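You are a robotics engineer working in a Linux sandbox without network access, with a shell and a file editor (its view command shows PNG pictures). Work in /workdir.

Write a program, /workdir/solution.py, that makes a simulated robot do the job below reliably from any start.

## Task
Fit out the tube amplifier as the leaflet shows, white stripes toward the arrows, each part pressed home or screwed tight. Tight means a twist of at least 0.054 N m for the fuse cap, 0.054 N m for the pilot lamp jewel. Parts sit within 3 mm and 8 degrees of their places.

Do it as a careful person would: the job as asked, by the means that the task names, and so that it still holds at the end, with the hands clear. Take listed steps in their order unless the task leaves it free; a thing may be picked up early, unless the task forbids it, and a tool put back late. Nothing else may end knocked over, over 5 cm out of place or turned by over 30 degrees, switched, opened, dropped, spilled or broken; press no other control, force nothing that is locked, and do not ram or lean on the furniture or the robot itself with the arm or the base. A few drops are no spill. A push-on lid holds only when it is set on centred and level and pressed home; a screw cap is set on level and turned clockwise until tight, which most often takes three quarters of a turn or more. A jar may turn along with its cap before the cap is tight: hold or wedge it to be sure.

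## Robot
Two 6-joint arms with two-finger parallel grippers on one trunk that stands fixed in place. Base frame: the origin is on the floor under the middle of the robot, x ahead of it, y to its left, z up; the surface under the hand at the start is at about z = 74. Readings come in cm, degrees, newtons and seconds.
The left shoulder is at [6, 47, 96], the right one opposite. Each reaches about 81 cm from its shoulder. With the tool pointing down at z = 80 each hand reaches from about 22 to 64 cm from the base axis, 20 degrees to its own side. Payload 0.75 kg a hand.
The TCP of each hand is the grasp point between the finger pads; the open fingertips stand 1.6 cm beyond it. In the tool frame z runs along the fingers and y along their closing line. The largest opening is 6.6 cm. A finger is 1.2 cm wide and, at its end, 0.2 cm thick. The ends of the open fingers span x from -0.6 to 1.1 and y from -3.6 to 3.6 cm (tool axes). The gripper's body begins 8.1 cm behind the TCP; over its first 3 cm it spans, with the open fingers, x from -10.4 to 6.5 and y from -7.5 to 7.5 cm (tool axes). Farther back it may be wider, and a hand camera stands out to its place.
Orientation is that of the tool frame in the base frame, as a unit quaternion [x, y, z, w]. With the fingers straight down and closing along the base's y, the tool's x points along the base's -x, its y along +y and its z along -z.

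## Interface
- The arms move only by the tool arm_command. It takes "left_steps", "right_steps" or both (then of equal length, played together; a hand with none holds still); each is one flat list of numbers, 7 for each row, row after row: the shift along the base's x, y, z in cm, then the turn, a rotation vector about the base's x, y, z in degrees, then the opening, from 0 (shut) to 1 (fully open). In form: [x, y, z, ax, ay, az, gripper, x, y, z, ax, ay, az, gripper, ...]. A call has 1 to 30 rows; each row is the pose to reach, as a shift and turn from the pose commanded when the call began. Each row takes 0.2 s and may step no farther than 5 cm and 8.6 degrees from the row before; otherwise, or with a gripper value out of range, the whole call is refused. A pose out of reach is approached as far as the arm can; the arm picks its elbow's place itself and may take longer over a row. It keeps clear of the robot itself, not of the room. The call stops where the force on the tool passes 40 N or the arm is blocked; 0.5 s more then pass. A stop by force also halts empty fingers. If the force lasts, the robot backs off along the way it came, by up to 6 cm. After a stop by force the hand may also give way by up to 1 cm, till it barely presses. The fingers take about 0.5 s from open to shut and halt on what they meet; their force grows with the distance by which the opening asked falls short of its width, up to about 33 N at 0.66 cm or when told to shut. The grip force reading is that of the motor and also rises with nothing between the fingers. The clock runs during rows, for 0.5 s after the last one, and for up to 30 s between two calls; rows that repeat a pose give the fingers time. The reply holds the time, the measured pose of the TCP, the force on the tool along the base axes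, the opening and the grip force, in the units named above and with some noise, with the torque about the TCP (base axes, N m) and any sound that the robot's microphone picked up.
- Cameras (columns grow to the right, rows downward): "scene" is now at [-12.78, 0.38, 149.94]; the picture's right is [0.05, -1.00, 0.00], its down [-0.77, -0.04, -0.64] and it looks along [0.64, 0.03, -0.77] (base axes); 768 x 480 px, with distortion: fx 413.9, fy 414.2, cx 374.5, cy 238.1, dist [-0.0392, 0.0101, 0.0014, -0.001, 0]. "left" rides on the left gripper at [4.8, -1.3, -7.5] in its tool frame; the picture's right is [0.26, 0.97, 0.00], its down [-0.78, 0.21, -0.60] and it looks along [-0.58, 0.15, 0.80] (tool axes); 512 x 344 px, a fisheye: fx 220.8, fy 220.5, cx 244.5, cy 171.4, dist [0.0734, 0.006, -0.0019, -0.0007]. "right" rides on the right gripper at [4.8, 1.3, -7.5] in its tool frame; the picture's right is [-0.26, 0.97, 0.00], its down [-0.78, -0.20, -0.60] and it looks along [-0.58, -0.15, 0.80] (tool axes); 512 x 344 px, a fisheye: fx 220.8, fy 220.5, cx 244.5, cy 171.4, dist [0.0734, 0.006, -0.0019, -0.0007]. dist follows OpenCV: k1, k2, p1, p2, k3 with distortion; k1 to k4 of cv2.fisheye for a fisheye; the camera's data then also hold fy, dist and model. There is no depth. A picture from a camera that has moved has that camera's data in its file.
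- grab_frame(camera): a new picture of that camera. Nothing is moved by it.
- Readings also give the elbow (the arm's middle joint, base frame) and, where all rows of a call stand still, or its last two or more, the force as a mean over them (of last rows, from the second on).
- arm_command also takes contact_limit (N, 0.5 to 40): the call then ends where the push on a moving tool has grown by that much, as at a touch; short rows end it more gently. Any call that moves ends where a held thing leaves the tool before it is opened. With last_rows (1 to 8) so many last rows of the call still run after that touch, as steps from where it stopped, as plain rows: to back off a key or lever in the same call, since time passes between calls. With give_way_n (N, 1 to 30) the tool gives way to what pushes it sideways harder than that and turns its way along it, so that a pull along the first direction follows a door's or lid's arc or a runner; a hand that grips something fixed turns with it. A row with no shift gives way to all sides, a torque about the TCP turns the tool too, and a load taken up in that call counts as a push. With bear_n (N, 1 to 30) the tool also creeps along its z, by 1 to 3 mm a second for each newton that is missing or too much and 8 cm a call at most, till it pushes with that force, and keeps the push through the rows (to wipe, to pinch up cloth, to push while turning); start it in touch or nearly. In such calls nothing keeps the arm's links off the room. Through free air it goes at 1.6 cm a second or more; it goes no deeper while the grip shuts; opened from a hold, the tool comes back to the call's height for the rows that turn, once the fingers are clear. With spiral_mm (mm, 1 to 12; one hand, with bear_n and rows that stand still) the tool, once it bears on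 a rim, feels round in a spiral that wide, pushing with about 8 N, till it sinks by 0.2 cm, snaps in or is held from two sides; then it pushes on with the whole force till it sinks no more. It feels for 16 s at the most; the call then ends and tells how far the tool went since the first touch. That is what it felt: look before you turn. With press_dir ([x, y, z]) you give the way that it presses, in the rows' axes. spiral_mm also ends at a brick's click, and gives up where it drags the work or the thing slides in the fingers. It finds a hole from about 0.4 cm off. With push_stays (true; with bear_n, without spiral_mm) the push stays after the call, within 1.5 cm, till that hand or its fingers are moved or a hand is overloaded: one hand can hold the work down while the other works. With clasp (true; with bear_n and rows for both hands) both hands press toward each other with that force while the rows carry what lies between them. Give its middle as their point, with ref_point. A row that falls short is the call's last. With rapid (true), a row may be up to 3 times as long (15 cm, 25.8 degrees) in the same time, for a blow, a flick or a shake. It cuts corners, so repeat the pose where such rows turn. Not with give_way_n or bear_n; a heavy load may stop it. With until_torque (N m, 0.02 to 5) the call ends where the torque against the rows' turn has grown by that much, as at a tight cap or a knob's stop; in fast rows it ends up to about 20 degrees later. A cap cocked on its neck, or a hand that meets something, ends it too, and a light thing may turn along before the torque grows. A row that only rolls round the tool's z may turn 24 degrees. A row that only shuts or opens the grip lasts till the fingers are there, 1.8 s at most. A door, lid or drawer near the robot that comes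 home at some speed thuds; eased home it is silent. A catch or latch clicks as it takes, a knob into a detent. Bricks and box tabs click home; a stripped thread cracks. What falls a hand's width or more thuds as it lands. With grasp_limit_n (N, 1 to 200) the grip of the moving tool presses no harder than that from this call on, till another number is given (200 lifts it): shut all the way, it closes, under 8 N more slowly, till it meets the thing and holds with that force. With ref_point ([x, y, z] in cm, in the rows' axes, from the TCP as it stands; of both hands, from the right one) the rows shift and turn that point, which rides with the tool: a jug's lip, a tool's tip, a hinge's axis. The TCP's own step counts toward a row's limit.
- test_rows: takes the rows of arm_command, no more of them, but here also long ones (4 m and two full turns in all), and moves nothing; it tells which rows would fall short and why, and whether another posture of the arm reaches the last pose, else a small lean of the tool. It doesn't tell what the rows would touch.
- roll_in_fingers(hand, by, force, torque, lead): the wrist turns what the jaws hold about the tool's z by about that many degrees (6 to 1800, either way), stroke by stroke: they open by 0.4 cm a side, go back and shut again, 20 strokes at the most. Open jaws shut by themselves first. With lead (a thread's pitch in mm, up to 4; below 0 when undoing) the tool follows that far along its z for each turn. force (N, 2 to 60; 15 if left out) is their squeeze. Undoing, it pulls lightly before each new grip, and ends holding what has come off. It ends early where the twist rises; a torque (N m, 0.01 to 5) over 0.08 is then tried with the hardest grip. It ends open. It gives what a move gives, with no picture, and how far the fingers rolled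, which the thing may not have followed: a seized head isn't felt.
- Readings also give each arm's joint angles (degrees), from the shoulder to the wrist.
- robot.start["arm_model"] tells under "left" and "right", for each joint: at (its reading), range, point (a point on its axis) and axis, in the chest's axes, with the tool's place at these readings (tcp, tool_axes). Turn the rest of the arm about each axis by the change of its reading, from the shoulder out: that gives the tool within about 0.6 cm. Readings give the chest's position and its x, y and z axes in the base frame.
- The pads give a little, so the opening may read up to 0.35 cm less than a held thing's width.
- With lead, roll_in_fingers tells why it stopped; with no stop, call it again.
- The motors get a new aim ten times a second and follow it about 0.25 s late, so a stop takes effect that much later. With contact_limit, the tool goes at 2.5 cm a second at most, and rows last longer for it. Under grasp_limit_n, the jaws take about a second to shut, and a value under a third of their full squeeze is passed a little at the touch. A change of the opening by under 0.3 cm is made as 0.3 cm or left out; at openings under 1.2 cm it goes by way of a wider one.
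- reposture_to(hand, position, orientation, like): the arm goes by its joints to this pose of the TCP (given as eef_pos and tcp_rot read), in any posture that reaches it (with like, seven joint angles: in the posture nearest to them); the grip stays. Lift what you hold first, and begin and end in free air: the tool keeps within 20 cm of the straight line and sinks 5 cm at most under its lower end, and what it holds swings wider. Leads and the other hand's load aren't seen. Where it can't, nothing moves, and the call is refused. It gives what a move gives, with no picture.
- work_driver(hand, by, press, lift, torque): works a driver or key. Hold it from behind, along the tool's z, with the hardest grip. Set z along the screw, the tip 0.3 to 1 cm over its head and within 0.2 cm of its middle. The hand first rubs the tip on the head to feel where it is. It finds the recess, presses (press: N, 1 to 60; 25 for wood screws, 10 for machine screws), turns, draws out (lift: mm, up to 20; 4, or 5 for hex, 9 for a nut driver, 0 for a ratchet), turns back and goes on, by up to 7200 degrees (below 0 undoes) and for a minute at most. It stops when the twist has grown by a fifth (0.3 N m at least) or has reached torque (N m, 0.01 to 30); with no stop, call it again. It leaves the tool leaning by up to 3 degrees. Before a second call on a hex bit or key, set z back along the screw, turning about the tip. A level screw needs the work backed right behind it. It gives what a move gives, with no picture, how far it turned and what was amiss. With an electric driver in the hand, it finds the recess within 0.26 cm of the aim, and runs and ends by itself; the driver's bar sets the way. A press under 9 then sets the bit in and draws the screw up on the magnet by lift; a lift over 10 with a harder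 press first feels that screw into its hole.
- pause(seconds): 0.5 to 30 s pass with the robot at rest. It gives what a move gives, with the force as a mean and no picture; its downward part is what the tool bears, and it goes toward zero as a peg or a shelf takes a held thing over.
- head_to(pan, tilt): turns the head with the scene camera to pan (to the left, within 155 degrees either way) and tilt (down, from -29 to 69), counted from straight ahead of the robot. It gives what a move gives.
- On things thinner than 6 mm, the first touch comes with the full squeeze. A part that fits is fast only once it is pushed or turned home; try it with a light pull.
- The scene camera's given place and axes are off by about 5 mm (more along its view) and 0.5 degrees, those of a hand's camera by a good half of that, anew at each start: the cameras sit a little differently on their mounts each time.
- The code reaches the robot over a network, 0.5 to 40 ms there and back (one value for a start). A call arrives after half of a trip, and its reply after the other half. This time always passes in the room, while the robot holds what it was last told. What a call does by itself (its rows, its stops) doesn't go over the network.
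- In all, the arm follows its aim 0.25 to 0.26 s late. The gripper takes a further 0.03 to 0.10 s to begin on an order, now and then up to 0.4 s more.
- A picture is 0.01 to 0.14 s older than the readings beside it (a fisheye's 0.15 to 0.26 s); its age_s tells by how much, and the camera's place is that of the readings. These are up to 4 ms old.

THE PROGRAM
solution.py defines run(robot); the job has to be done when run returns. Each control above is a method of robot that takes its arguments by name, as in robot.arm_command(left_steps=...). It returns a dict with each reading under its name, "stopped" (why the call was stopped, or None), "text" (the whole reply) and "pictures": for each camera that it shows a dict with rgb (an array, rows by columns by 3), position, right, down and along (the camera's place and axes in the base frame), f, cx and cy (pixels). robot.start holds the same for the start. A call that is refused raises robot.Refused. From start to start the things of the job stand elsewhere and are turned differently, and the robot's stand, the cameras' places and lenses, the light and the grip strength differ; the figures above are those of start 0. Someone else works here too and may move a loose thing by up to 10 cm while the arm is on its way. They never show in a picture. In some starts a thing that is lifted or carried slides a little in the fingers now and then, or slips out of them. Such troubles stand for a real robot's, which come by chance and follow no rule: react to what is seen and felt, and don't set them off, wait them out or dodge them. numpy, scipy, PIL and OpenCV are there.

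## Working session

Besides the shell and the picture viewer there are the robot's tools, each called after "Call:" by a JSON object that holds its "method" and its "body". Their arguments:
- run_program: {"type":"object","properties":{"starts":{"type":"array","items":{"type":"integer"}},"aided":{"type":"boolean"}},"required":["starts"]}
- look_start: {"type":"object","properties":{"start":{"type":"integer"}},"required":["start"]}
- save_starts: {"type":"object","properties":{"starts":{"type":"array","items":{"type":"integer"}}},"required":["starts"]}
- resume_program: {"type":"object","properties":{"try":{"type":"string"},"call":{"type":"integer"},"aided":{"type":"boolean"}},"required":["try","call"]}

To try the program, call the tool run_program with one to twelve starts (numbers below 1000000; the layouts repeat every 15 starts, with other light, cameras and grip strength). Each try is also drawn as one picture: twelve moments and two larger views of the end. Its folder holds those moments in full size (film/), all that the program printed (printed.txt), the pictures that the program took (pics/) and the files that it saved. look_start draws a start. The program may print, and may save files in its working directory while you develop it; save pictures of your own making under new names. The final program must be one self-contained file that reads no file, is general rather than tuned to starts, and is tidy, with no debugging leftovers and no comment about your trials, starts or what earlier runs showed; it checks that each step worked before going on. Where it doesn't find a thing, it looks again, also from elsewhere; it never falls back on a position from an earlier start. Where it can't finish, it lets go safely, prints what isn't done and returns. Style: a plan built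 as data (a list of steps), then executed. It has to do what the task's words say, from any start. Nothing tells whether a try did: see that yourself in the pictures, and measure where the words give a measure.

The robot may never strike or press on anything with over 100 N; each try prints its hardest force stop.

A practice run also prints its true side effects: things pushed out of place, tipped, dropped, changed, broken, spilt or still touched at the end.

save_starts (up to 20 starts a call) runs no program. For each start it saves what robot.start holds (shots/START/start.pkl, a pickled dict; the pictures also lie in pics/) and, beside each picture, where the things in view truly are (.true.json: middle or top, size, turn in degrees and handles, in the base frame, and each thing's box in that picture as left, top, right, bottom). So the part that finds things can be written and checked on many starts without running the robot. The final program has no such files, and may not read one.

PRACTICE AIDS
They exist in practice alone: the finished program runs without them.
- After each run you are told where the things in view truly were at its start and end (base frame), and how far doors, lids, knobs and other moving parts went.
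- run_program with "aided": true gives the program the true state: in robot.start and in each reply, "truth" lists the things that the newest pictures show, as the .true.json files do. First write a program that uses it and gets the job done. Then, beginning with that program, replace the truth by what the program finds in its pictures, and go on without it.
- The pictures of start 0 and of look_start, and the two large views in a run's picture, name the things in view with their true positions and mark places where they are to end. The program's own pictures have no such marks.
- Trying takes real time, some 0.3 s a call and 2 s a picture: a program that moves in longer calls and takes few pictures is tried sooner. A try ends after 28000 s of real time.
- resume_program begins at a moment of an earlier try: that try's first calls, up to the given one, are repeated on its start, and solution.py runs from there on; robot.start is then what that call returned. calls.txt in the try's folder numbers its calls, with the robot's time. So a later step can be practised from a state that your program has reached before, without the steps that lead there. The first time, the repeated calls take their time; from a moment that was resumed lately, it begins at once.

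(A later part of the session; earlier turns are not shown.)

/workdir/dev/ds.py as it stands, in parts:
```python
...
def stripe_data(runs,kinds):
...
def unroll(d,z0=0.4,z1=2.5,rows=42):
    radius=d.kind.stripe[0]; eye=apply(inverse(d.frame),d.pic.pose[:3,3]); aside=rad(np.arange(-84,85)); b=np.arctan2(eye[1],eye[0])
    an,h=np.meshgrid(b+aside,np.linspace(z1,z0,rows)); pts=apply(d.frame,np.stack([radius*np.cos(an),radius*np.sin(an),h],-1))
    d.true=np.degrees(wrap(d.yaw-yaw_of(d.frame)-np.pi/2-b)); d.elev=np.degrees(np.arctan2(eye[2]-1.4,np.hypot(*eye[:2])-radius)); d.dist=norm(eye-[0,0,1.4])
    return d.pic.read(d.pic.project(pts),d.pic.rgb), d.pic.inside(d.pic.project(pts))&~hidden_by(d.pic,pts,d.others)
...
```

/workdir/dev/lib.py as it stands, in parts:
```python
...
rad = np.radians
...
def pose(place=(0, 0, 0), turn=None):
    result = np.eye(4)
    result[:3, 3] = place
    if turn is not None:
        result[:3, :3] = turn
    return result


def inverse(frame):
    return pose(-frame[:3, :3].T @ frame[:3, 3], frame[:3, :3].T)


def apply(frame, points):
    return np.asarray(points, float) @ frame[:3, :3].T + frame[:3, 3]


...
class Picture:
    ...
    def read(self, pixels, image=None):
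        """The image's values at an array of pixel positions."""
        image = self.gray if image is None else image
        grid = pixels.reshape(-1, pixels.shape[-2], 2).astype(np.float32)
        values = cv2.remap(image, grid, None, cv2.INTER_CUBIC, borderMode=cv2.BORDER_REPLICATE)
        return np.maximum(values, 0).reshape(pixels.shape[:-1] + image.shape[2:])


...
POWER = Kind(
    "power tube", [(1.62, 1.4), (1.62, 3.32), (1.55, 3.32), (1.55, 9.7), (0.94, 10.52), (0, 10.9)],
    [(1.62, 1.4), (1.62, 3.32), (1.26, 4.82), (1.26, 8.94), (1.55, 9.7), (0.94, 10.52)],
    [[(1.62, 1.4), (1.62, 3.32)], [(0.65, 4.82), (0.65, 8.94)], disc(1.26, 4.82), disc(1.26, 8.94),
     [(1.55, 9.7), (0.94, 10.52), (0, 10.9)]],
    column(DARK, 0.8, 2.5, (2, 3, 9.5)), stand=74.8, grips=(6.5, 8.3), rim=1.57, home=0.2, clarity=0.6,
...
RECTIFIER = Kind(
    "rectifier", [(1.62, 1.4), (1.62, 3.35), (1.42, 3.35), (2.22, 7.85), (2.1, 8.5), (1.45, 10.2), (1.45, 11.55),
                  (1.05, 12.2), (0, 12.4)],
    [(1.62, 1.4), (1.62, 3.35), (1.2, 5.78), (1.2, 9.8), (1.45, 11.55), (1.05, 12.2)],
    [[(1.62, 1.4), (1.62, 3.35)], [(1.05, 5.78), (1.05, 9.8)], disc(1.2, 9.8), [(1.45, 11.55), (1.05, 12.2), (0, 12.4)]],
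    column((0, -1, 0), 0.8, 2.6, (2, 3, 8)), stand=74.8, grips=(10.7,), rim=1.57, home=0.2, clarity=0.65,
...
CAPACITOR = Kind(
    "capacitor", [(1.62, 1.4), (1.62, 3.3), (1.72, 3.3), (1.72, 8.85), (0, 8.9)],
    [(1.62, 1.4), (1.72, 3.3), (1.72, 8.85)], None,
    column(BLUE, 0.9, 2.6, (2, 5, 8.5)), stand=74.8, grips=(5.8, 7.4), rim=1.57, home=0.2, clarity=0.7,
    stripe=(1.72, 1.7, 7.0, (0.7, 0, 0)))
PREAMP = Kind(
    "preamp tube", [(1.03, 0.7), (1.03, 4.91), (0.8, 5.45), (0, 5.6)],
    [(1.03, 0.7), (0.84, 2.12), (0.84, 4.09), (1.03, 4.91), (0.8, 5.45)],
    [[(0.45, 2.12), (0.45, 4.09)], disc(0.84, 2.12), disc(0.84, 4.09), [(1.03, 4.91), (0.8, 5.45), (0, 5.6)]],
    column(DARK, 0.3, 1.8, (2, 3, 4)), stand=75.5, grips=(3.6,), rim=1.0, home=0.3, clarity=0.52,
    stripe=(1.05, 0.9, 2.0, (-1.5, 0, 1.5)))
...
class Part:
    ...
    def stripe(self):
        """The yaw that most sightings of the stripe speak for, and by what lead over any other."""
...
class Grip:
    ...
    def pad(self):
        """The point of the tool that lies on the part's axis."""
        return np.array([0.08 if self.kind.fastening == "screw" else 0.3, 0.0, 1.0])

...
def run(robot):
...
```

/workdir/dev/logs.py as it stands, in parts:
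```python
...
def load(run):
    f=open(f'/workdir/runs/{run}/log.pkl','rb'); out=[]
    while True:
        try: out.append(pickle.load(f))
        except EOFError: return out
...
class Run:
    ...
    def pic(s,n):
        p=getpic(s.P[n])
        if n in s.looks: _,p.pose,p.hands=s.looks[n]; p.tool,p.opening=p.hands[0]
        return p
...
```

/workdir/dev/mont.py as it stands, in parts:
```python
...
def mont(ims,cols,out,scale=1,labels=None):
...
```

View /workdir/v/a.png

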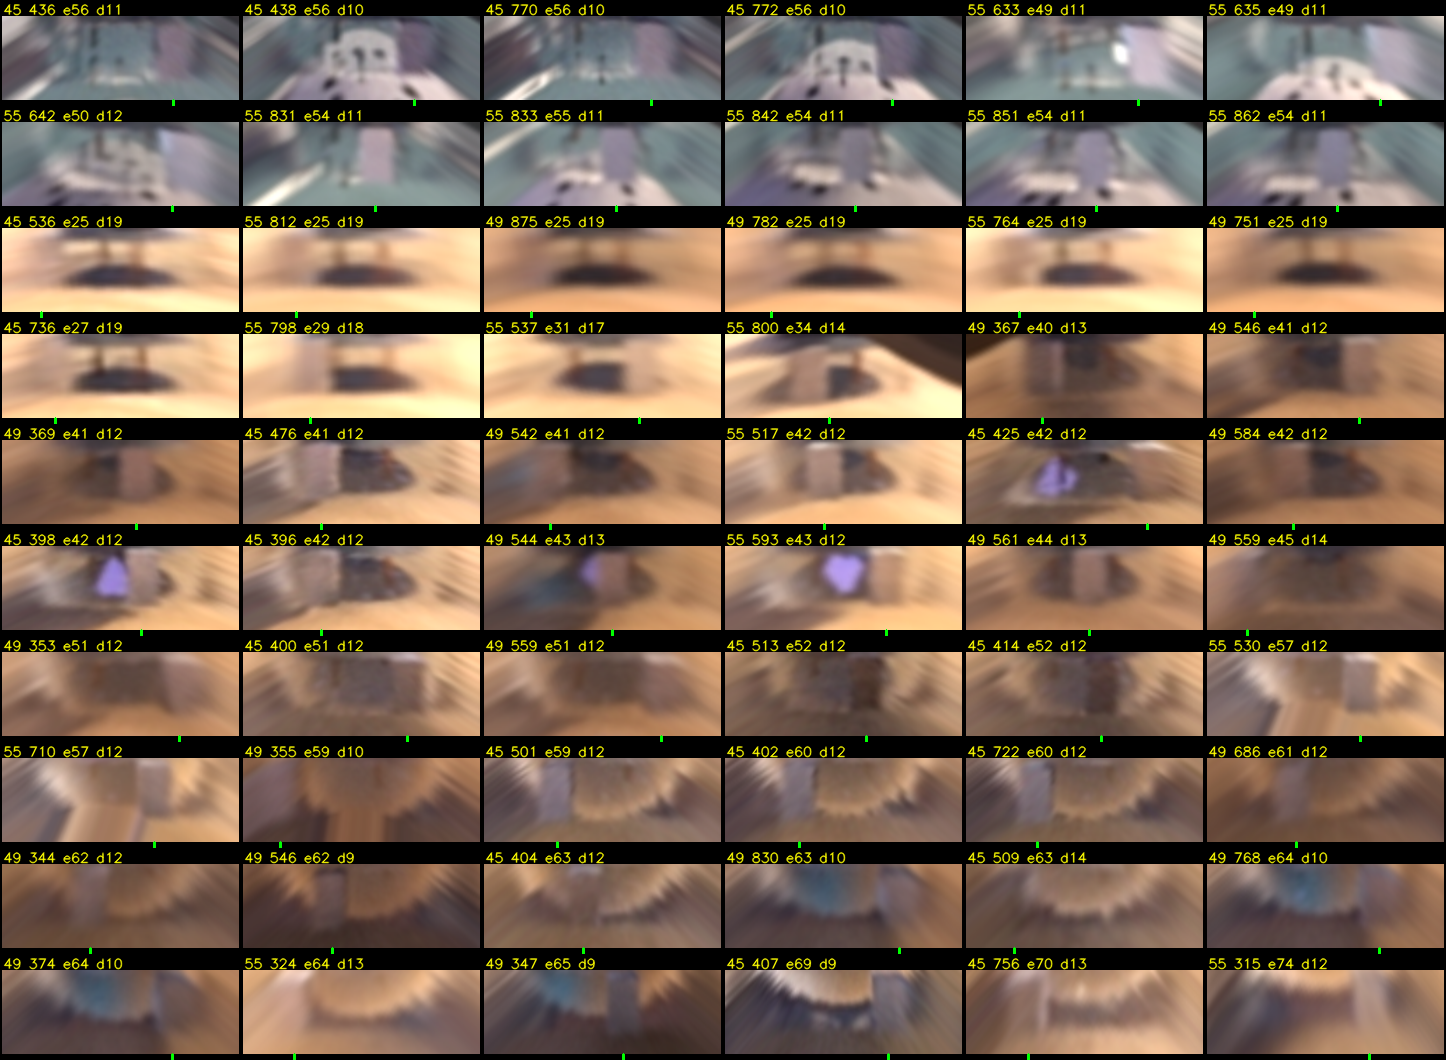

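```bash
cd /workdir && cat > dev/t8.py <<'E'
from ds import *
import pickle
from scipy.optimize import minimize
from scipy.ndimage import uniform_filter1d
RUNS=['022_start45','022_start49','022_start55','022_start54']
def feats(d,tau=0.035):
    k=d.kind; radius,low,high,w=k.stripe
    if k is PREAMP: low,high=0.95,2.05
    im,seen=unroll(d,low,high,12); L=np.log(im+12); aside=rad(np.arange(-84,85))
    eye=apply(inverse(d.frame),d.pic.pose[:3,3]); seen&=aside**2<np.arccos(radius/np.hypot(*eye[:2]))**2
    half=round(np.degrees(0.225/radius)); n=len(aside); P=2*half
    L=np.pad(uniform_filter1d(L,max(1,half//3),axis=1),((0,0),(P,P),(0,0)),mode='edge'); S=np.pad(seen,((0,0),(P,P)))
    at=lambda s,A=L: A[:,P+round(s*half):][:,:n]
    ok=at(-1.4,S)&at(1.4,S)&at(0,S); cnt=ok.sum(0); W=ok/np.maximum(cnt,1)
    sat=lambda x,t=tau:(lambda q:q/(q+t*t))((x**2).sum(-1)); mean=lambda x:(x*W).sum(0)
    c=((at(-.55)+at(0)+at(.55))/3*W[...,None]).sum(0)
    el,er=mean(sat(at(-.6)-at(-1.4),.08)),mean(sat(at(.6)-at(1.4),.08))
    ih=mean(sat(at(-.55)-at(0),.05)+sat(at(.55)-at(0),.05))/2
    iv=mean(sum(sat(at(s)-c,.08) for s in(-.55,0,.55)))/3
    ol,orr=mean(sat(at(-1.4)-c,.12)),mean(sat(at(1.4)-c,.12))
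    rl,rr=[((at(s*.55)-at(s*1.4))*W[...,None]).sum(0) for s in(-1,1)]
    br=lambda x:np.tanh(x.mean(-1)/.2); ch=lambda x:np.tanh((x[...,2]-x[...,0])/.1)
    f=dict(emin=np.minimum(el,er),emax=np.maximum(el,er),ih=ih,iv=iv,omin=np.minimum(ol,orr),omax=np.maximum(ol,orr),brmin=np.minimum(br(rl),br(rr)),brmax=np.maximum(br(rl),br(rr)),chmin=np.minimum(ch(rl),ch(rr)),chmax=np.maximum(ch(rl),ch(rr)),
           cos=np.cos(aside),one=np.ones(n))
    return f,cnt>=5
def train(D,names,show=True):
    X=np.array([np.stack([d.f[k] for k in names],-1) for d in D]); V=np.array([d.ok for d in D]); a=np.arange(-84,85)
    T=np.array([abs(a-d.true)<=4 for d in D]); 
    def scores(w): return np.where(V,X@w,0)
    def loss(w):
        s=scores(w); E=np.exp(np.clip(s,-30,30)); Z=E.sum(1)+191
        return -np.mean(np.log(0.01/360+(((E*T).sum(1)+9-T.sum(1))/9/Z)))+2e-4*w@w
    r=minimize(loss,np.zeros(len(names))); s=scores(r.x); best=s.argmax(1); top=s.max(1); err=a[best]-np.array([d.true for d in D]); good=abs(err)<8
    vis=(T&V).sum(1)>=7
    if show: print('loss %.3f'%r.fun,dict(zip(names,r.x.round(1).tolist())),'\n  visible',vis.sum(),'top1',(good&vis).sum(),'true top pct',np.percentile(top[good],[10,25,50,75]),'false tops',np.sort(top[~good])[-6:],'err %.1f sd %.1f'%(err[good].mean(),err[good].std()))
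    return r.x
if __name__=='__main__':
    D=stripe_data(RUNS,[PREAMP,POWER,RECTIFIER,CAPACITOR])
    for d in D: d.f,d.ok=feats(d); d.pic=None; d.kind=d.kind.name; d.others=None
    pickle.dump(D,open('/tmp/D.pkl','wb'))
    for sel in (['preamp tube'],['power tube','rectifier','capacitor']):
        E=[d for d in D if d.kind in sel]; print(sel,len(E))
        train(E,list(D[0].f)); train(E,['emin','emax','ih','iv','brmin','one']); train(E,['omin','omax','iv','one']); train(E,['emin','emax','iv','ih','one'])
    print('all'); train(D,list(D[0].f))
E
python3 dev/t8.py
```

```text
['preamp tube'] 503
loss 5.062 {'emin': 6.2, 'emax': 5.0, 'ih': -6.9, 'iv': -8.9, 'omin': 1.0, 'omax': 4.8, 'brmin': -0.0, 'brmax': 0.1, 'chmin': 0.6, 'chmax': 1.0, 'cos': -0.9, 'one': -1.4} 
  visible 215 top1 172 true top pct [1.87 2.86 4.69 6.37] false tops [5.63 5.72 7.41 7.42 7.98 9.13] err 0.2 sd 3.2
loss 5.111 {'emin': 7.6, 'emax': 8.8, 'ih': -7.0, 'iv': -7.9, 'brmin': -0.0, 'one': -2.0} 
  visible 215 top1 165 true top pct [2.3  3.22 4.6  6.01] false tops [6.17 6.49 7.12 7.66 7.97 9.5 ] err 0.4 sd 3.1
loss 5.277 {'omin': 5.5, 'omax': 7.4, 'iv': -13.8, 'one': -0.2} 
  visible 215 top1 152 true top pct [1.89 2.68 3.76 4.69] false tops [5.04 5.12 5.77 6.52 7.19 7.79] err 0.9 sd 3.2
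loss 5.111 {'emin': 7.6, 'emax': 8.8, 'iv': -7.9, 'ih': -7.0, 'one': -2.0} 
  visible 215 top1 165 true top pct [2.29 3.2  4.58 6.  ] false tops [6.16 6.51 7.07 7.62 7.98 9.5 ] err 0.3 sd 3.1
['power tube', 'rectifier', 'capacitor'] 117
loss 3.319 {'emin': 0.5, 'emax': 0.8, 'ih': -4.6, 'iv': -2.0, 'omin': 2.5, 'omax': 2.0, 'brmin': 3.0, 'brmax': 11.4, 'chmin': 0.6, 'chmax': 2.6, 'cos': 1.1, 'one': -6.8} 
  visible 84 top1 84 true top pct [ 6.34  9.39 12.81 14.7 ] false tops [3.15 3.27 3.54 3.56 4.49 4.73] err 0.8 sd 2.3
loss 3.468 {'emin': 2.0, 'emax': 12.8, 'ih': -0.1, 'iv': -2.9, 'brmin': 4.9, 'one': -7.9} 
  visible 84 top1 84 true top pct [ 5.92  9.67 10.49 11.16] false tops [2.23 2.38 2.75 4.01 4.04 4.89] err 0.8 sd 2.4
loss 3.984 {'omin': 12.9, 'omax': 12.8, 'iv': -11.7, 'one': -13.7} 
  visible 84 top1 79 true top pct [ 3.97  5.91  7.59 10.03] false tops [3.65 3.82 3.88 3.9  4.32 4.59] err 0.9 sd 1.9
loss 3.669 {'emin': 8.9, 'emax': 12.2, 'iv': -0.5, 'ih': -10.8, 'one': -7.5} 
  visible 84 top1 78 true top pct [ 6.81  7.37  9.06 10.02] false tops [3.27 3.28 3.5  3.54 3.69 4.55] err 0.8 sd 2.3
all
loss 4.799 {'emin': 6.2, 'emax': 5.8, 'ih': -7.3, 'iv': -7.6, 'omin': 1.1, 'omax': 4.5, 'brmin': 0.5, 'brmax': 0.2, 'chmin': 0.7, 'chmax': 0.8, 'cos': -1.2, 'one': -2.0} 
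  visible 299 top1 251 true top pct [2.03 3.66 5.78 8.64] false tops [5.51 5.7  7.21 7.28 7.29 8.99] err 0.4 sd 2.9
```

```bash
cd /workdir && cat > dev/t9.py <<'E'
from t8 import *
D=pickle.load(open('/tmp/D.pkl','rb')); E=[d for d in D if d.kind=='preamp tube']; names=['emin','emax','ih','iv','omax','chmax','one']
w=train(E,names); a=np.arange(-84,85)
for d in E: s=np.where(d.ok,np.stack([d.f[k] for k in names],-1)@w,0); d.top=s.max(); d.best=a[s.argmax()]; d.err=d.best-d.true
for lo,hi in((0,35),(35,48),(48,58),(58,90)):
    S=[d for d in E if lo<=d.elev<hi]; print(lo,hi,len(S),'front',sum(abs(d.true)<45 for d in S),'good',np.sort([d.top for d in S if abs(d.err)<8])[::6].round(1),'bad',np.sort([d.top for d in S if abs(d.err)>=8])[-8:].round(1),'sd',np.std([d.err for d in S if abs(d.err)<8]).round(1))
bad=sorted([d for d in E if abs(d.err)>=5],key=lambda d:-d.top)[:36]; ims=[];lab=[]; RR={}
for d in bad:
    im=np.clip(d.im[...,::-1]*1.2,0,255).astype(np.uint8) if 0 else None
    d.kind=PREAMP; d.pic=RR.setdefault(d.run,Run(d.run)).pic(d.n); d.others=[]; im,_=unroll(d); im=np.clip(im[...,::-1]*1.2,0,255).astype(np.uint8); im=cv2.resize(im,None,fx=1.4,fy=2); im=cv2.copyMakeBorder(im,16,6,2,2,0)
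    for v,c in((d.true,(0,255,0)),(d.best,(0,0,255))): x=int((v+84.5)*1.4+2); cv2.line(im,(x,100),(x,106),c,2)
    ims.append(im); lab.append('%s %d e%d d%d s%.1f'%(d.run[-2:],d.n,d.elev,d.dist,d.top))
mont(ims,6,'v/a.png',labels=lab)
E
python3 dev/t9.py
```

```text
loss 5.070 {'emin': 6.6, 'emax': 5.1, 'ih': -7.0, 'iv': -8.8, 'omax': 4.6, 'chmax': 1.4, 'one': -1.9} 
  visible 215 top1 167 true top pct [1.81 3.06 4.7  6.49] false tops [5.53 5.83 7.35 7.57 7.83 8.8 ] err 0.5 sd 3.1
0 35 133 front 39 good [0.  1.5 1.8 2.6 3.5] bad [2.8 2.9 3.3 4.1 4.8 4.9 5.8 7.6] sd 3.7
35 48 171 front 59 good [2.4 3.7 4.6 4.9 5.2 5.5 6.2 6.8 7.8 8.1] bad [4.3 4.4 4.8 4.8 4.8 4.9 4.9 5.3] sd 1.7
48 58 97 front 34 good [1.3 2.4 3.4 4.4 5.6 7.1 8.7] bad [4.1 4.6 4.6 4.6 5.4 5.5 7.4 8.8] sd 3.7
58 90 102 front 46 good [0.  2.6 3.2 4.4 4.7 5.4 6.3 7.9 9.2] bad [2.4 2.4 2.6 2.8 2.8 3.1 5.1 7.8] sd 3.4
```

View /workdir/v/a.png

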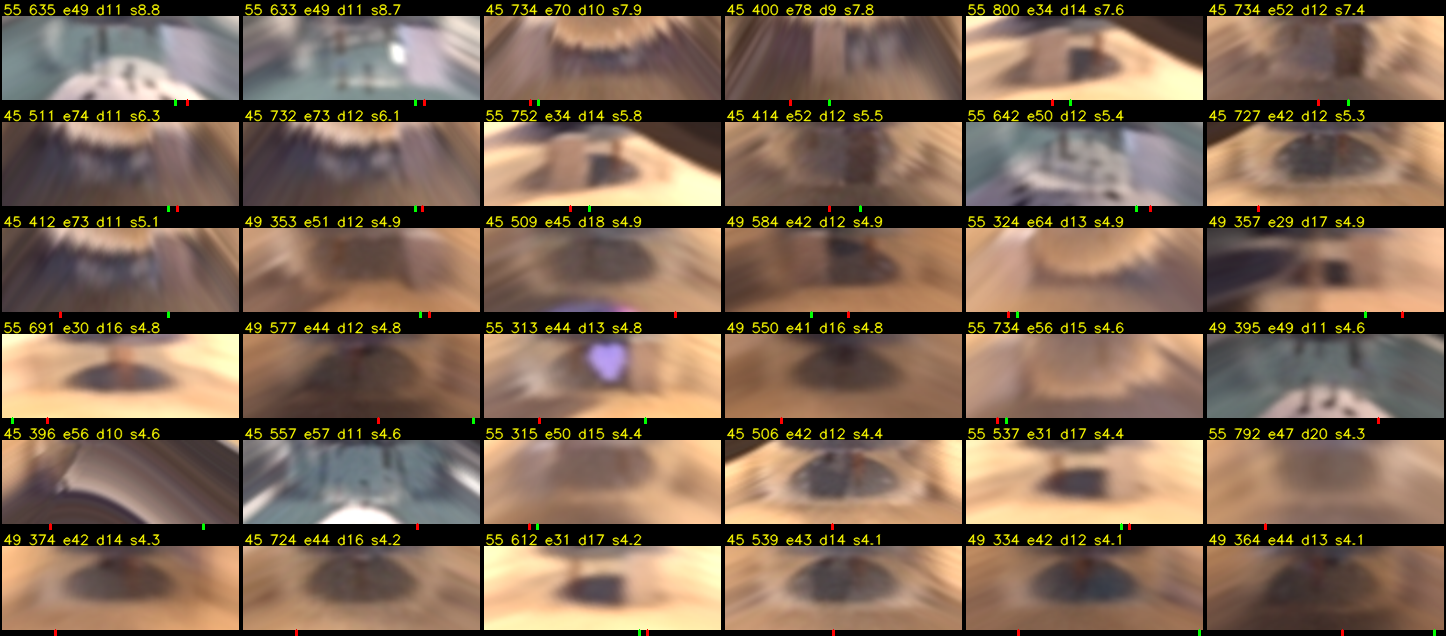

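```bash
cd /workdir && cat > dev/t10.py <<'E'
from t8 import *
from scipy.ndimage import gaussian_filter
def feats2(d,radius,low,high,width,tau,ky=1.0):
    k=d.kind; k.stripe=(radius,)+k.stripe[1:]
    im,seen=unroll(d,low,high,12); L=np.log(im+12); aside=rad(np.arange(-84,85))
    eye=apply(inverse(d.frame),d.pic.pose[:3,3]); seen&=aside**2<np.arccos(radius/np.hypot(*eye[:2]))**2
    half=round(np.degrees(width/2/radius)); n=len(aside); P=2*half
    gx=gaussian_filter(L,(0.8,half/8,0),order=(0,1,0),mode='nearest')*half; gy=gaussian_filter(L,(0.8,half/8,0),order=(1,0,0),mode='nearest')*11/(high-low)*width/2
    ex,ey=(gx**2).sum(-1),(gy**2).sum(-1)
    pad=lambda A,m='edge':np.pad(A,((0,0),(P,P))+((0,0),)*(A.ndim-2),mode=m)
    at=lambda s,A: A[:,P+round(s*half):][:,:n]
    S=pad(seen,'constant'); ok=at(-1.3,S)&at(1.3,S)&at(0,S); cnt=ok.sum(0); W=ok/np.maximum(cnt,1); mean=lambda x:(x*W).sum(0)
    X=pad(ex/(ex+ky*ey+tau**2)); A=pad((ex+ey)/(ex+ey+tau**2)); G=pad(np.log(np.sqrt(ex)+tau/2)); L=pad(L)
    el,er=mean(at(-1,X)),mean(at(1,X))
    pl,pr=[mean(np.clip(at(s,G)-(at(s*.55,G)+at(s*1.45,G))/2,-1,1)) for s in(-1,1)]
    c=((at(-.55,L)+at(0,L)+at(.55,L))/3*W[...,None]).sum(0); sat=lambda x,t:(lambda q:q/(q+t*t))((x**2).sum(-1))
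    rl,rr=[((at(s*.55,L)-at(s*1.4,L))*W[...,None]).sum(0) for s in(-1,1)]; br=lambda x:np.tanh(x.mean(-1)/.2)
    f=dict(emin=np.minimum(el,er),emax=np.maximum(el,er),esum=el+er,pmin=np.minimum(pl,pr),pmax=np.maximum(pl,pr),psum=pl+pr,inner=mean(at(0,A)+at(.4,A)+at(-.4,A))/3,outer=mean(at(1.5,X)+at(-1.5,X))/2,
      iv=mean(sum(sat(at(s,L)-c,.08) for s in(-.55,0,.55)))/3,brmin=np.minimum(br(rl),br(rr)),brsum=br(rl)+br(rr),cos=np.cos(aside),one=np.ones(n))
    return f,cnt>=5
if __name__=='__main__':
  D=stripe_data(RUNS,[PREAMP]); D=[d for d in D if d.n not in (800,752) or d.run[-2:]!='55']
  for radius,low,high,width,tau in [(1.05,.95,2.05,.45,.06),(1.1,.95,2.05,.45,.06),(1.1,.95,2.05,.42,.06),(1.1,.95,2.05,.49,.06),(1.1,.95,2.05,.45,.12),(1.1,.85,2.2,.45,.12),(1.15,.95,2.05,.45,.12)]:
    for d in D: d.f,d.ok=feats2(d,radius,low,high,width,tau)
    print(radius,low,high,width,tau); w=train(D,list(D[0].f)); 
    a=np.arange(-84,85); R=[]
    for d in D:
        s=np.where(d.ok,np.stack(list(d.f.values()),-1)@w,0); e=a[s.argmax()]-d.true
        if abs(e)<10 and s.max()>4: R.append((np.tan(rad(d.true)),e,d.inhand))
    R=np.array(R); print('   slope',[np.polyfit(R[R[:,2]==h,0],R[R[:,2]==h,1],1) for h in(0,1)])
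E
python3 dev/t10.py
```

```text
1.05 0.95 2.05 0.45 0.06
loss 4.995 {'emin': 1.8, 'emax': 1.7, 'esum': 3.5, 'pmin': 1.4, 'pmax': 0.4, 'psum': 1.8, 'inner': -5.7, 'outer': -0.9, 'iv': -5.5, 'brmin': -1.4, 'brsum': 1.0, 'cos': -0.1, 'one': 1.0} 
  visible 215 top1 168 true top pct [2.03 3.66 5.19 6.95] false tops [5.67 5.76 6.17 6.23 6.77 7.12] err -0.1 sd 3.1
   slope [array([ 2.19, -0.02]), array([ 8.6 , -1.87])]
1.1 0.95 2.05 0.45 0.06
loss 5.008 {'emin': 3.5, 'emax': 1.5, 'esum': 5.0, 'pmin': 0.4, 'pmax': 0.9, 'psum': 1.3, 'inner': -5.9, 'outer': -4.8, 'iv': -5.8, 'brmin': -1.3, 'brsum': 1.2, 'cos': 0.8, 'one': -0.1} 
  visible 213 top1 163 true top pct [1.71 3.46 4.9  6.81] false tops [6.05 6.53 6.72 7.09 7.15 7.61] err 0.1 sd 2.6
   slope [array([-0.37,  0.03]), array([ 4.78, -2.17])]
1.1 0.95 2.05 0.42 0.06
loss 4.919 {'emin': 3.2, 'emax': 1.3, 'esum': 4.6, 'pmin': 1.7, 'pmax': 0.1, 'psum': 1.8, 'inner': -6.8, 'outer': -3.0, 'iv': -4.6, 'brmin': -2.0, 'brsum': 1.5, 'cos': -0.9, 'one': 0.9} 
  visible 218 top1 175 true top pct [1.81 3.48 5.07 7.19] false tops [6.22 6.55 6.84 6.97 7.11 7.58] err -0.1 sd 2.5
   slope [array([-0.87, -0.13]), array([ 5.08, -1.73])]
1.1 0.95 2.05 0.49 0.06
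loss 5.080 {'emin': 5.1, 'emax': 0.0, 'esum': 5.1, 'pmin': -2.7, 'pmax': 2.8, 'psum': 0.1, 'inner': -6.0, 'outer': -6.6, 'iv': -6.3, 'brmin': -1.6, 'brsum': 1.4, 'cos': 1.7, 'one': 0.7} 
  visible 212 top1 154 true top pct [1.24 3.12 4.85 6.34] false tops [5.92 5.94 5.97 6.1  6.34 7.01] err -0.1 sd 2.8
   slope [array([ 0.65, -0.16]), array([ 3.6 , -0.86])]
1.1 0.95 2.05 0.45 0.12
loss 4.962 {'emin': 2.7, 'emax': 3.1, 'esum': 5.9, 'pmin': -0.2, 'pmax': 1.0, 'psum': 0.8, 'inner': -8.9, 'outer': -5.2, 'iv': -3.7, 'brmin': -0.8, 'brsum': 0.8, 'cos': 0.3, 'one': -0.1} 
  visible 213 top1 166 true top pct [1.78 3.6  5.21 7.25] false tops [6.45 6.96 7.01 7.14 7.51 7.7 ] err 0.3 sd 2.4
   slope [array([-0.51, -0.24]), array([ 3.64, -1.11])]
1.1 0.85 2.2 0.45 0.12
loss 4.994 {'emin': 3.0, 'emax': 2.8, 'esum': 5.7, 'pmin': -0.2, 'pmax': 1.0, 'psum': 0.8, 'inner': -8.7, 'outer': -5.3, 'iv': -3.2, 'brmin': -0.8, 'brsum': 0.8, 'cos': -0.1, 'one': 0.4} 
  visible 214 top1 161 true top pct [2.14 3.5  5.29 6.94] false tops [6.59 6.62 7.12 7.19 7.45 7.61] err 0.1 sd 2.4
   slope [array([-0.24, -0.21]), array([ 3.95, -1.36])]
1.15 0.95 2.05 0.45 0.12
loss 5.159 {'emin': 2.7, 'emax': 3.3, 'esum': 5.9, 'pmin': -0.2, 'pmax': 0.4, 'psum': 0.1, 'inner': -8.4, 'outer': -5.7, 'iv': -1.0, 'brmin': -0.7, 'brsum': 0.8, 'cos': 0.3, 'one': -1.1} 
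  visible 216 top1 164 true top pct [2.15 3.15 4.55 6.21] false tops [5.5  5.66 5.78 5.97 6.09 6.19] err 0.1 sd 3.2
   slope [array([-3.27, -0.03]), array([ 0.4 , -0.79])]
```

```bash
cd /workdir && python3 - <<'E'
s=open('dev/t10.py').read()
s=s.replace("    return f,cnt>=5","""    ends=[pad(np.log(unroll(d,z,z+.06,2)[0].mean(0,keepdims=True)+12)) for z in(0.55,2.4)]
    for nm,e in zip(('bot','top'),ends): f[nm]=sum(sat(at(s,e)[0]-c,.1) for s in(-.5,0,.5))/3
    mg=lambda x:np.tanh((x@[.5,-1,.5])/.03); bl=lambda x:np.tanh((x@[-1,0,1])/.1)
    f['mg']=mg(rl)+mg(rr); f['mgmin']=np.minimum(mg(rl),mg(rr)); f['bl']=bl(rl)+bl(rr)
    med=np.median(L[S],axis=0) if S.any() else 0*c[0]; f['mgabs']=mg(c-med); f['brabs']=br(c-med)
    return f,cnt>=5""")
s=s[:s.index("  for radius,low")]+'''  for d in D: d.f,d.ok=feats2(d,1.09,.95,2.05,.41,.09); d.pic=None; d.kind=None; d.others=None
  pickle.dump(D,open('/tmp/D2.pkl','wb'))
  train(D,list(D[0].f))
  for names in (['esum','inner','iv','one'],['esum','inner','iv','mg','one'],['esum','inner','psum','iv','bot','top','one'],['esum','inner','psum','iv','mgabs','one'],['esum','inner','psum','iv','bot','mg','one'],['esum','inner','bot','mg','one']): train(D,names)
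'''
open('dev/t10.py','w').write(s)
E
python3 dev/t10.py
```

```text
loss 4.700 {'emin': 0.7, 'emax': 2.3, 'esum': 3.0, 'pmin': 2.3, 'pmax': -0.4, 'psum': 2.0, 'inner': -7.0, 'outer': -2.3, 'iv': -7.1, 'brmin': -1.7, 'brsum': 1.9, 'cos': -4.2, 'one': -0.4, 'bot': 4.6, 'top': 3.1, 'mg': 3.0, 'mgmin': -2.7, 'bl': 0.1, 'mgabs': 1.0, 'brabs': 0.1} 
  visible 219 top1 193 true top pct [2.56 4.04 5.99 8.12] false tops [5.59 5.77 5.91 5.93 5.97 7.27] err -0.0 sd 2.6
loss 4.947 {'esum': 9.4, 'inner': -11.3, 'iv': -2.7, 'one': -1.3} 
  visible 219 top1 177 true top pct [2.12 3.62 4.93 6.7 ] false tops [5.59 5.65 5.69 5.75 6.32 7.05] err -0.2 sd 2.3
loss 4.898 {'esum': 8.8, 'inner': -10.8, 'iv': -3.9, 'mg': 1.1, 'one': -0.5} 
  visible 219 top1 179 true top pct [2.29 3.61 4.85 7.21] false tops [5.5  6.12 6.18 7.22 7.4  7.45] err -0.2 sd 2.3
loss 4.843 {'esum': 5.6, 'inner': -9.2, 'psum': 2.2, 'iv': -5.0, 'bot': 3.9, 'top': 3.5, 'one': -3.6} 
  visible 219 top1 183 true top pct [2.3  3.91 5.53 7.67] false tops [5.66 5.91 6.27 6.39 6.47 8.84] err 0.1 sd 2.4
loss 4.861 {'esum': 6.0, 'inner': -8.5, 'psum': 2.3, 'iv': -4.9, 'mgabs': 1.5, 'one': 0.9} 
  visible 219 top1 180 true top pct [1.75 4.07 5.5  7.65] false tops [5.9  5.91 6.16 6.47 7.13 8.29] err -0.0 sd 2.2
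loss 4.803 {'esum': 5.2, 'inner': -8.4, 'psum': 2.6, 'iv': -6.3, 'bot': 4.8, 'mg': 1.4, 'one': -1.5} 
  visible 219 top1 183 true top pct [2.36 3.96 5.73 7.8 ] false tops [5.58 5.9  5.99 6.05 6.58 7.43] err -0.1 sd 2.3
loss 4.871 {'esum': 8.3, 'inner': -14.4, 'bot': 4.5, 'mg': 1.1, 'one': -3.2} 
  visible 219 top1 178 true top pct [2.48 3.8  5.35 7.06] false tops [5.43 5.47 5.64 6.08 6.38 6.55] err -0.2 sd 2.3
```

```bash
cd /workdir && cat > dev/t11.py <<'E'
from t8 import *
from scipy.ndimage import maximum_filter1d,gaussian_filter1d
D=[d for d in pickle.load(open('/tmp/D2.pkl','rb')) if not d.inhand]
for d in D: d.f['ends']=d.f['bot']+d.f['top']
G={}
for d in D: G.setdefault((d.run,tuple((d.frame[:2,3]/2.5).round()),round(np.degrees(d.yaw)/4)),[]).append(d)
G=[g for g in G.values() if len(g)>=10]; print([len(g) for g in G])
rng=np.random.default_rng(0)
for names in (['esum','inner','iv','one'],['esum','inner','iv','ends','one'],['esum','inner','psum','iv','ends','one'],['esum','inner','psum','iv','ends','mg','cos','one']):
  w=train(D,names)
  for d in D:
    s=np.where(d.ok,np.stack([d.f[k] for k in names],-1)@w,0); d.s=np.roll(np.r_[s,np.zeros(191)],-round(d.true)-84)
  for floor,lead in ((-1,5),(-2,5),(-2,7),(-2,9),(-4,7)):
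    res=[]
    for g in G:
      for k in range(60):
        tot=np.zeros(360)
        for i,d in enumerate(rng.permutation(g)):
            tot+=gaussian_filter1d(np.maximum(maximum_filter1d(d.s,5,mode='wrap'),floor),1.5,mode='wrap'); b=tot.argmax(); rest=np.roll(tot,-b)[12:-12].max()
            if tot[b]-rest>lead: break
        res.append((i+1,(b+180)%360-180,tot[b]-rest>lead))
    res=np.array(res); ok=res[:,2]>0; print('   ',floor,lead,'views',np.percentile(res[:,0],[25,50,75,90]),'decided',ok.mean().round(2),'wrong',(abs(res[ok,1])>7).mean().round(3),'sd',res[ok&(abs(res[:,1])<8),1].std().round(1))
E
python3 dev/t11.py
```

```text
[49, 36, 30, 16, 92, 40, 42, 72, 29]
loss 4.880 {'esum': 9.4, 'inner': -10.2, 'iv': -2.8, 'one': -1.7} 
  visible 207 top1 165 true top pct [2.61 3.84 5.13 6.71] false tops [5.78 5.98 6.02 6.02 6.45 7.26] err -0.2 sd 2.2
    -1 5 views [ 4.  5.  8. 11.] decided 1.0 wrong 0.039 sd 1.4
    -2 5 views [ 3.  5.  8. 11.] decided 1.0 wrong 0.033 sd 1.4
    -2 7 views [ 4.  7. 10. 14.] decided 1.0 wrong 0.017 sd 1.3
    -2 9 views [ 6.  9. 13. 17.] decided 1.0 wrong 0.009 sd 1.3
    -4 7 views [ 5.   7.  10.  14.1] decided 1.0 wrong 0.015 sd 1.4
loss 4.772 {'esum': 8.0, 'inner': -10.3, 'iv': -4.7, 'ends': 5.0, 'one': -6.6} 
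  visible 207 top1 176 true top pct [2.55 4.04 5.52 7.05] false tops [5.54 5.54 5.57 6.09 6.49 6.94] err -0.1 sd 2.4
    -1 5 views [ 3.  4.  7. 10.] decided 1.0 wrong 0.026 sd 1.4
    -2 5 views [ 3.  4.  7. 10.] decided 1.0 wrong 0.024 sd 1.5
    -2 7 views [ 4.  6.  9. 13.] decided 1.0 wrong 0.006 sd 1.5
    -2 9 views [ 5.  7. 11. 14.] decided 1.0 wrong 0.0 sd 1.3
    -4 7 views [ 4.  6.  9. 12.] decided 1.0 wrong 0.0 sd 1.5
loss 4.743 {'esum': 5.7, 'inner': -8.0, 'psum': 2.3, 'iv': -5.7, 'ends': 4.6, 'one': -5.1} 
  visible 207 top1 176 true top pct [2.91 4.18 5.93 7.91] false tops [5.89 6.05 6.12 6.44 6.78 9.42] err 0.1 sd 2.3
    -1 5 views [ 3.  4.  7. 10.] decided 1.0 wrong 0.03 sd 1.6
    -2 5 views [ 3.  5.  7. 10.] decided 1.0 wrong 0.015 sd 1.6
    -2 7 views [ 3.  5.  9. 12.] decided 1.0 wrong 0.002 sd 1.5
    -2 9 views [ 5.  7. 11. 14.] decided 1.0 wrong 0.0 sd 1.4
    -4 7 views [ 4.   5.5  8.  11. ] decided 1.0 wrong 0.004 sd 1.5
loss 4.684 {'esum': 5.0, 'inner': -7.8, 'psum': 2.7, 'iv': -6.9, 'ends': 4.6, 'mg': 1.3, 'cos': -1.0, 'one': -3.5} 
  visible 207 top1 182 true top pct [2.62 4.29 5.91 7.83] false tops [5.78 6.06 6.27 6.39 6.59 7.28] err -0.0 sd 2.5
    -1 5 views [ 2.  4.  7. 10.] decided 1.0 wrong 0.035 sd 1.6
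    -2 5 views [ 2.  4.  7. 10.] decided 1.0 wrong 0.037 sd 1.6
    -2 7 views [ 3.  5.  8. 11.] decided 1.0 wrong 0.009 sd 1.5
    -2 9 views [ 4.  6. 10. 14.] decided 1.0 wrong 0.002 sd 1.4
    -4 7 views [ 3.  5.  8. 13.] decided 1.0 wrong 0.013 sd 1.5
```

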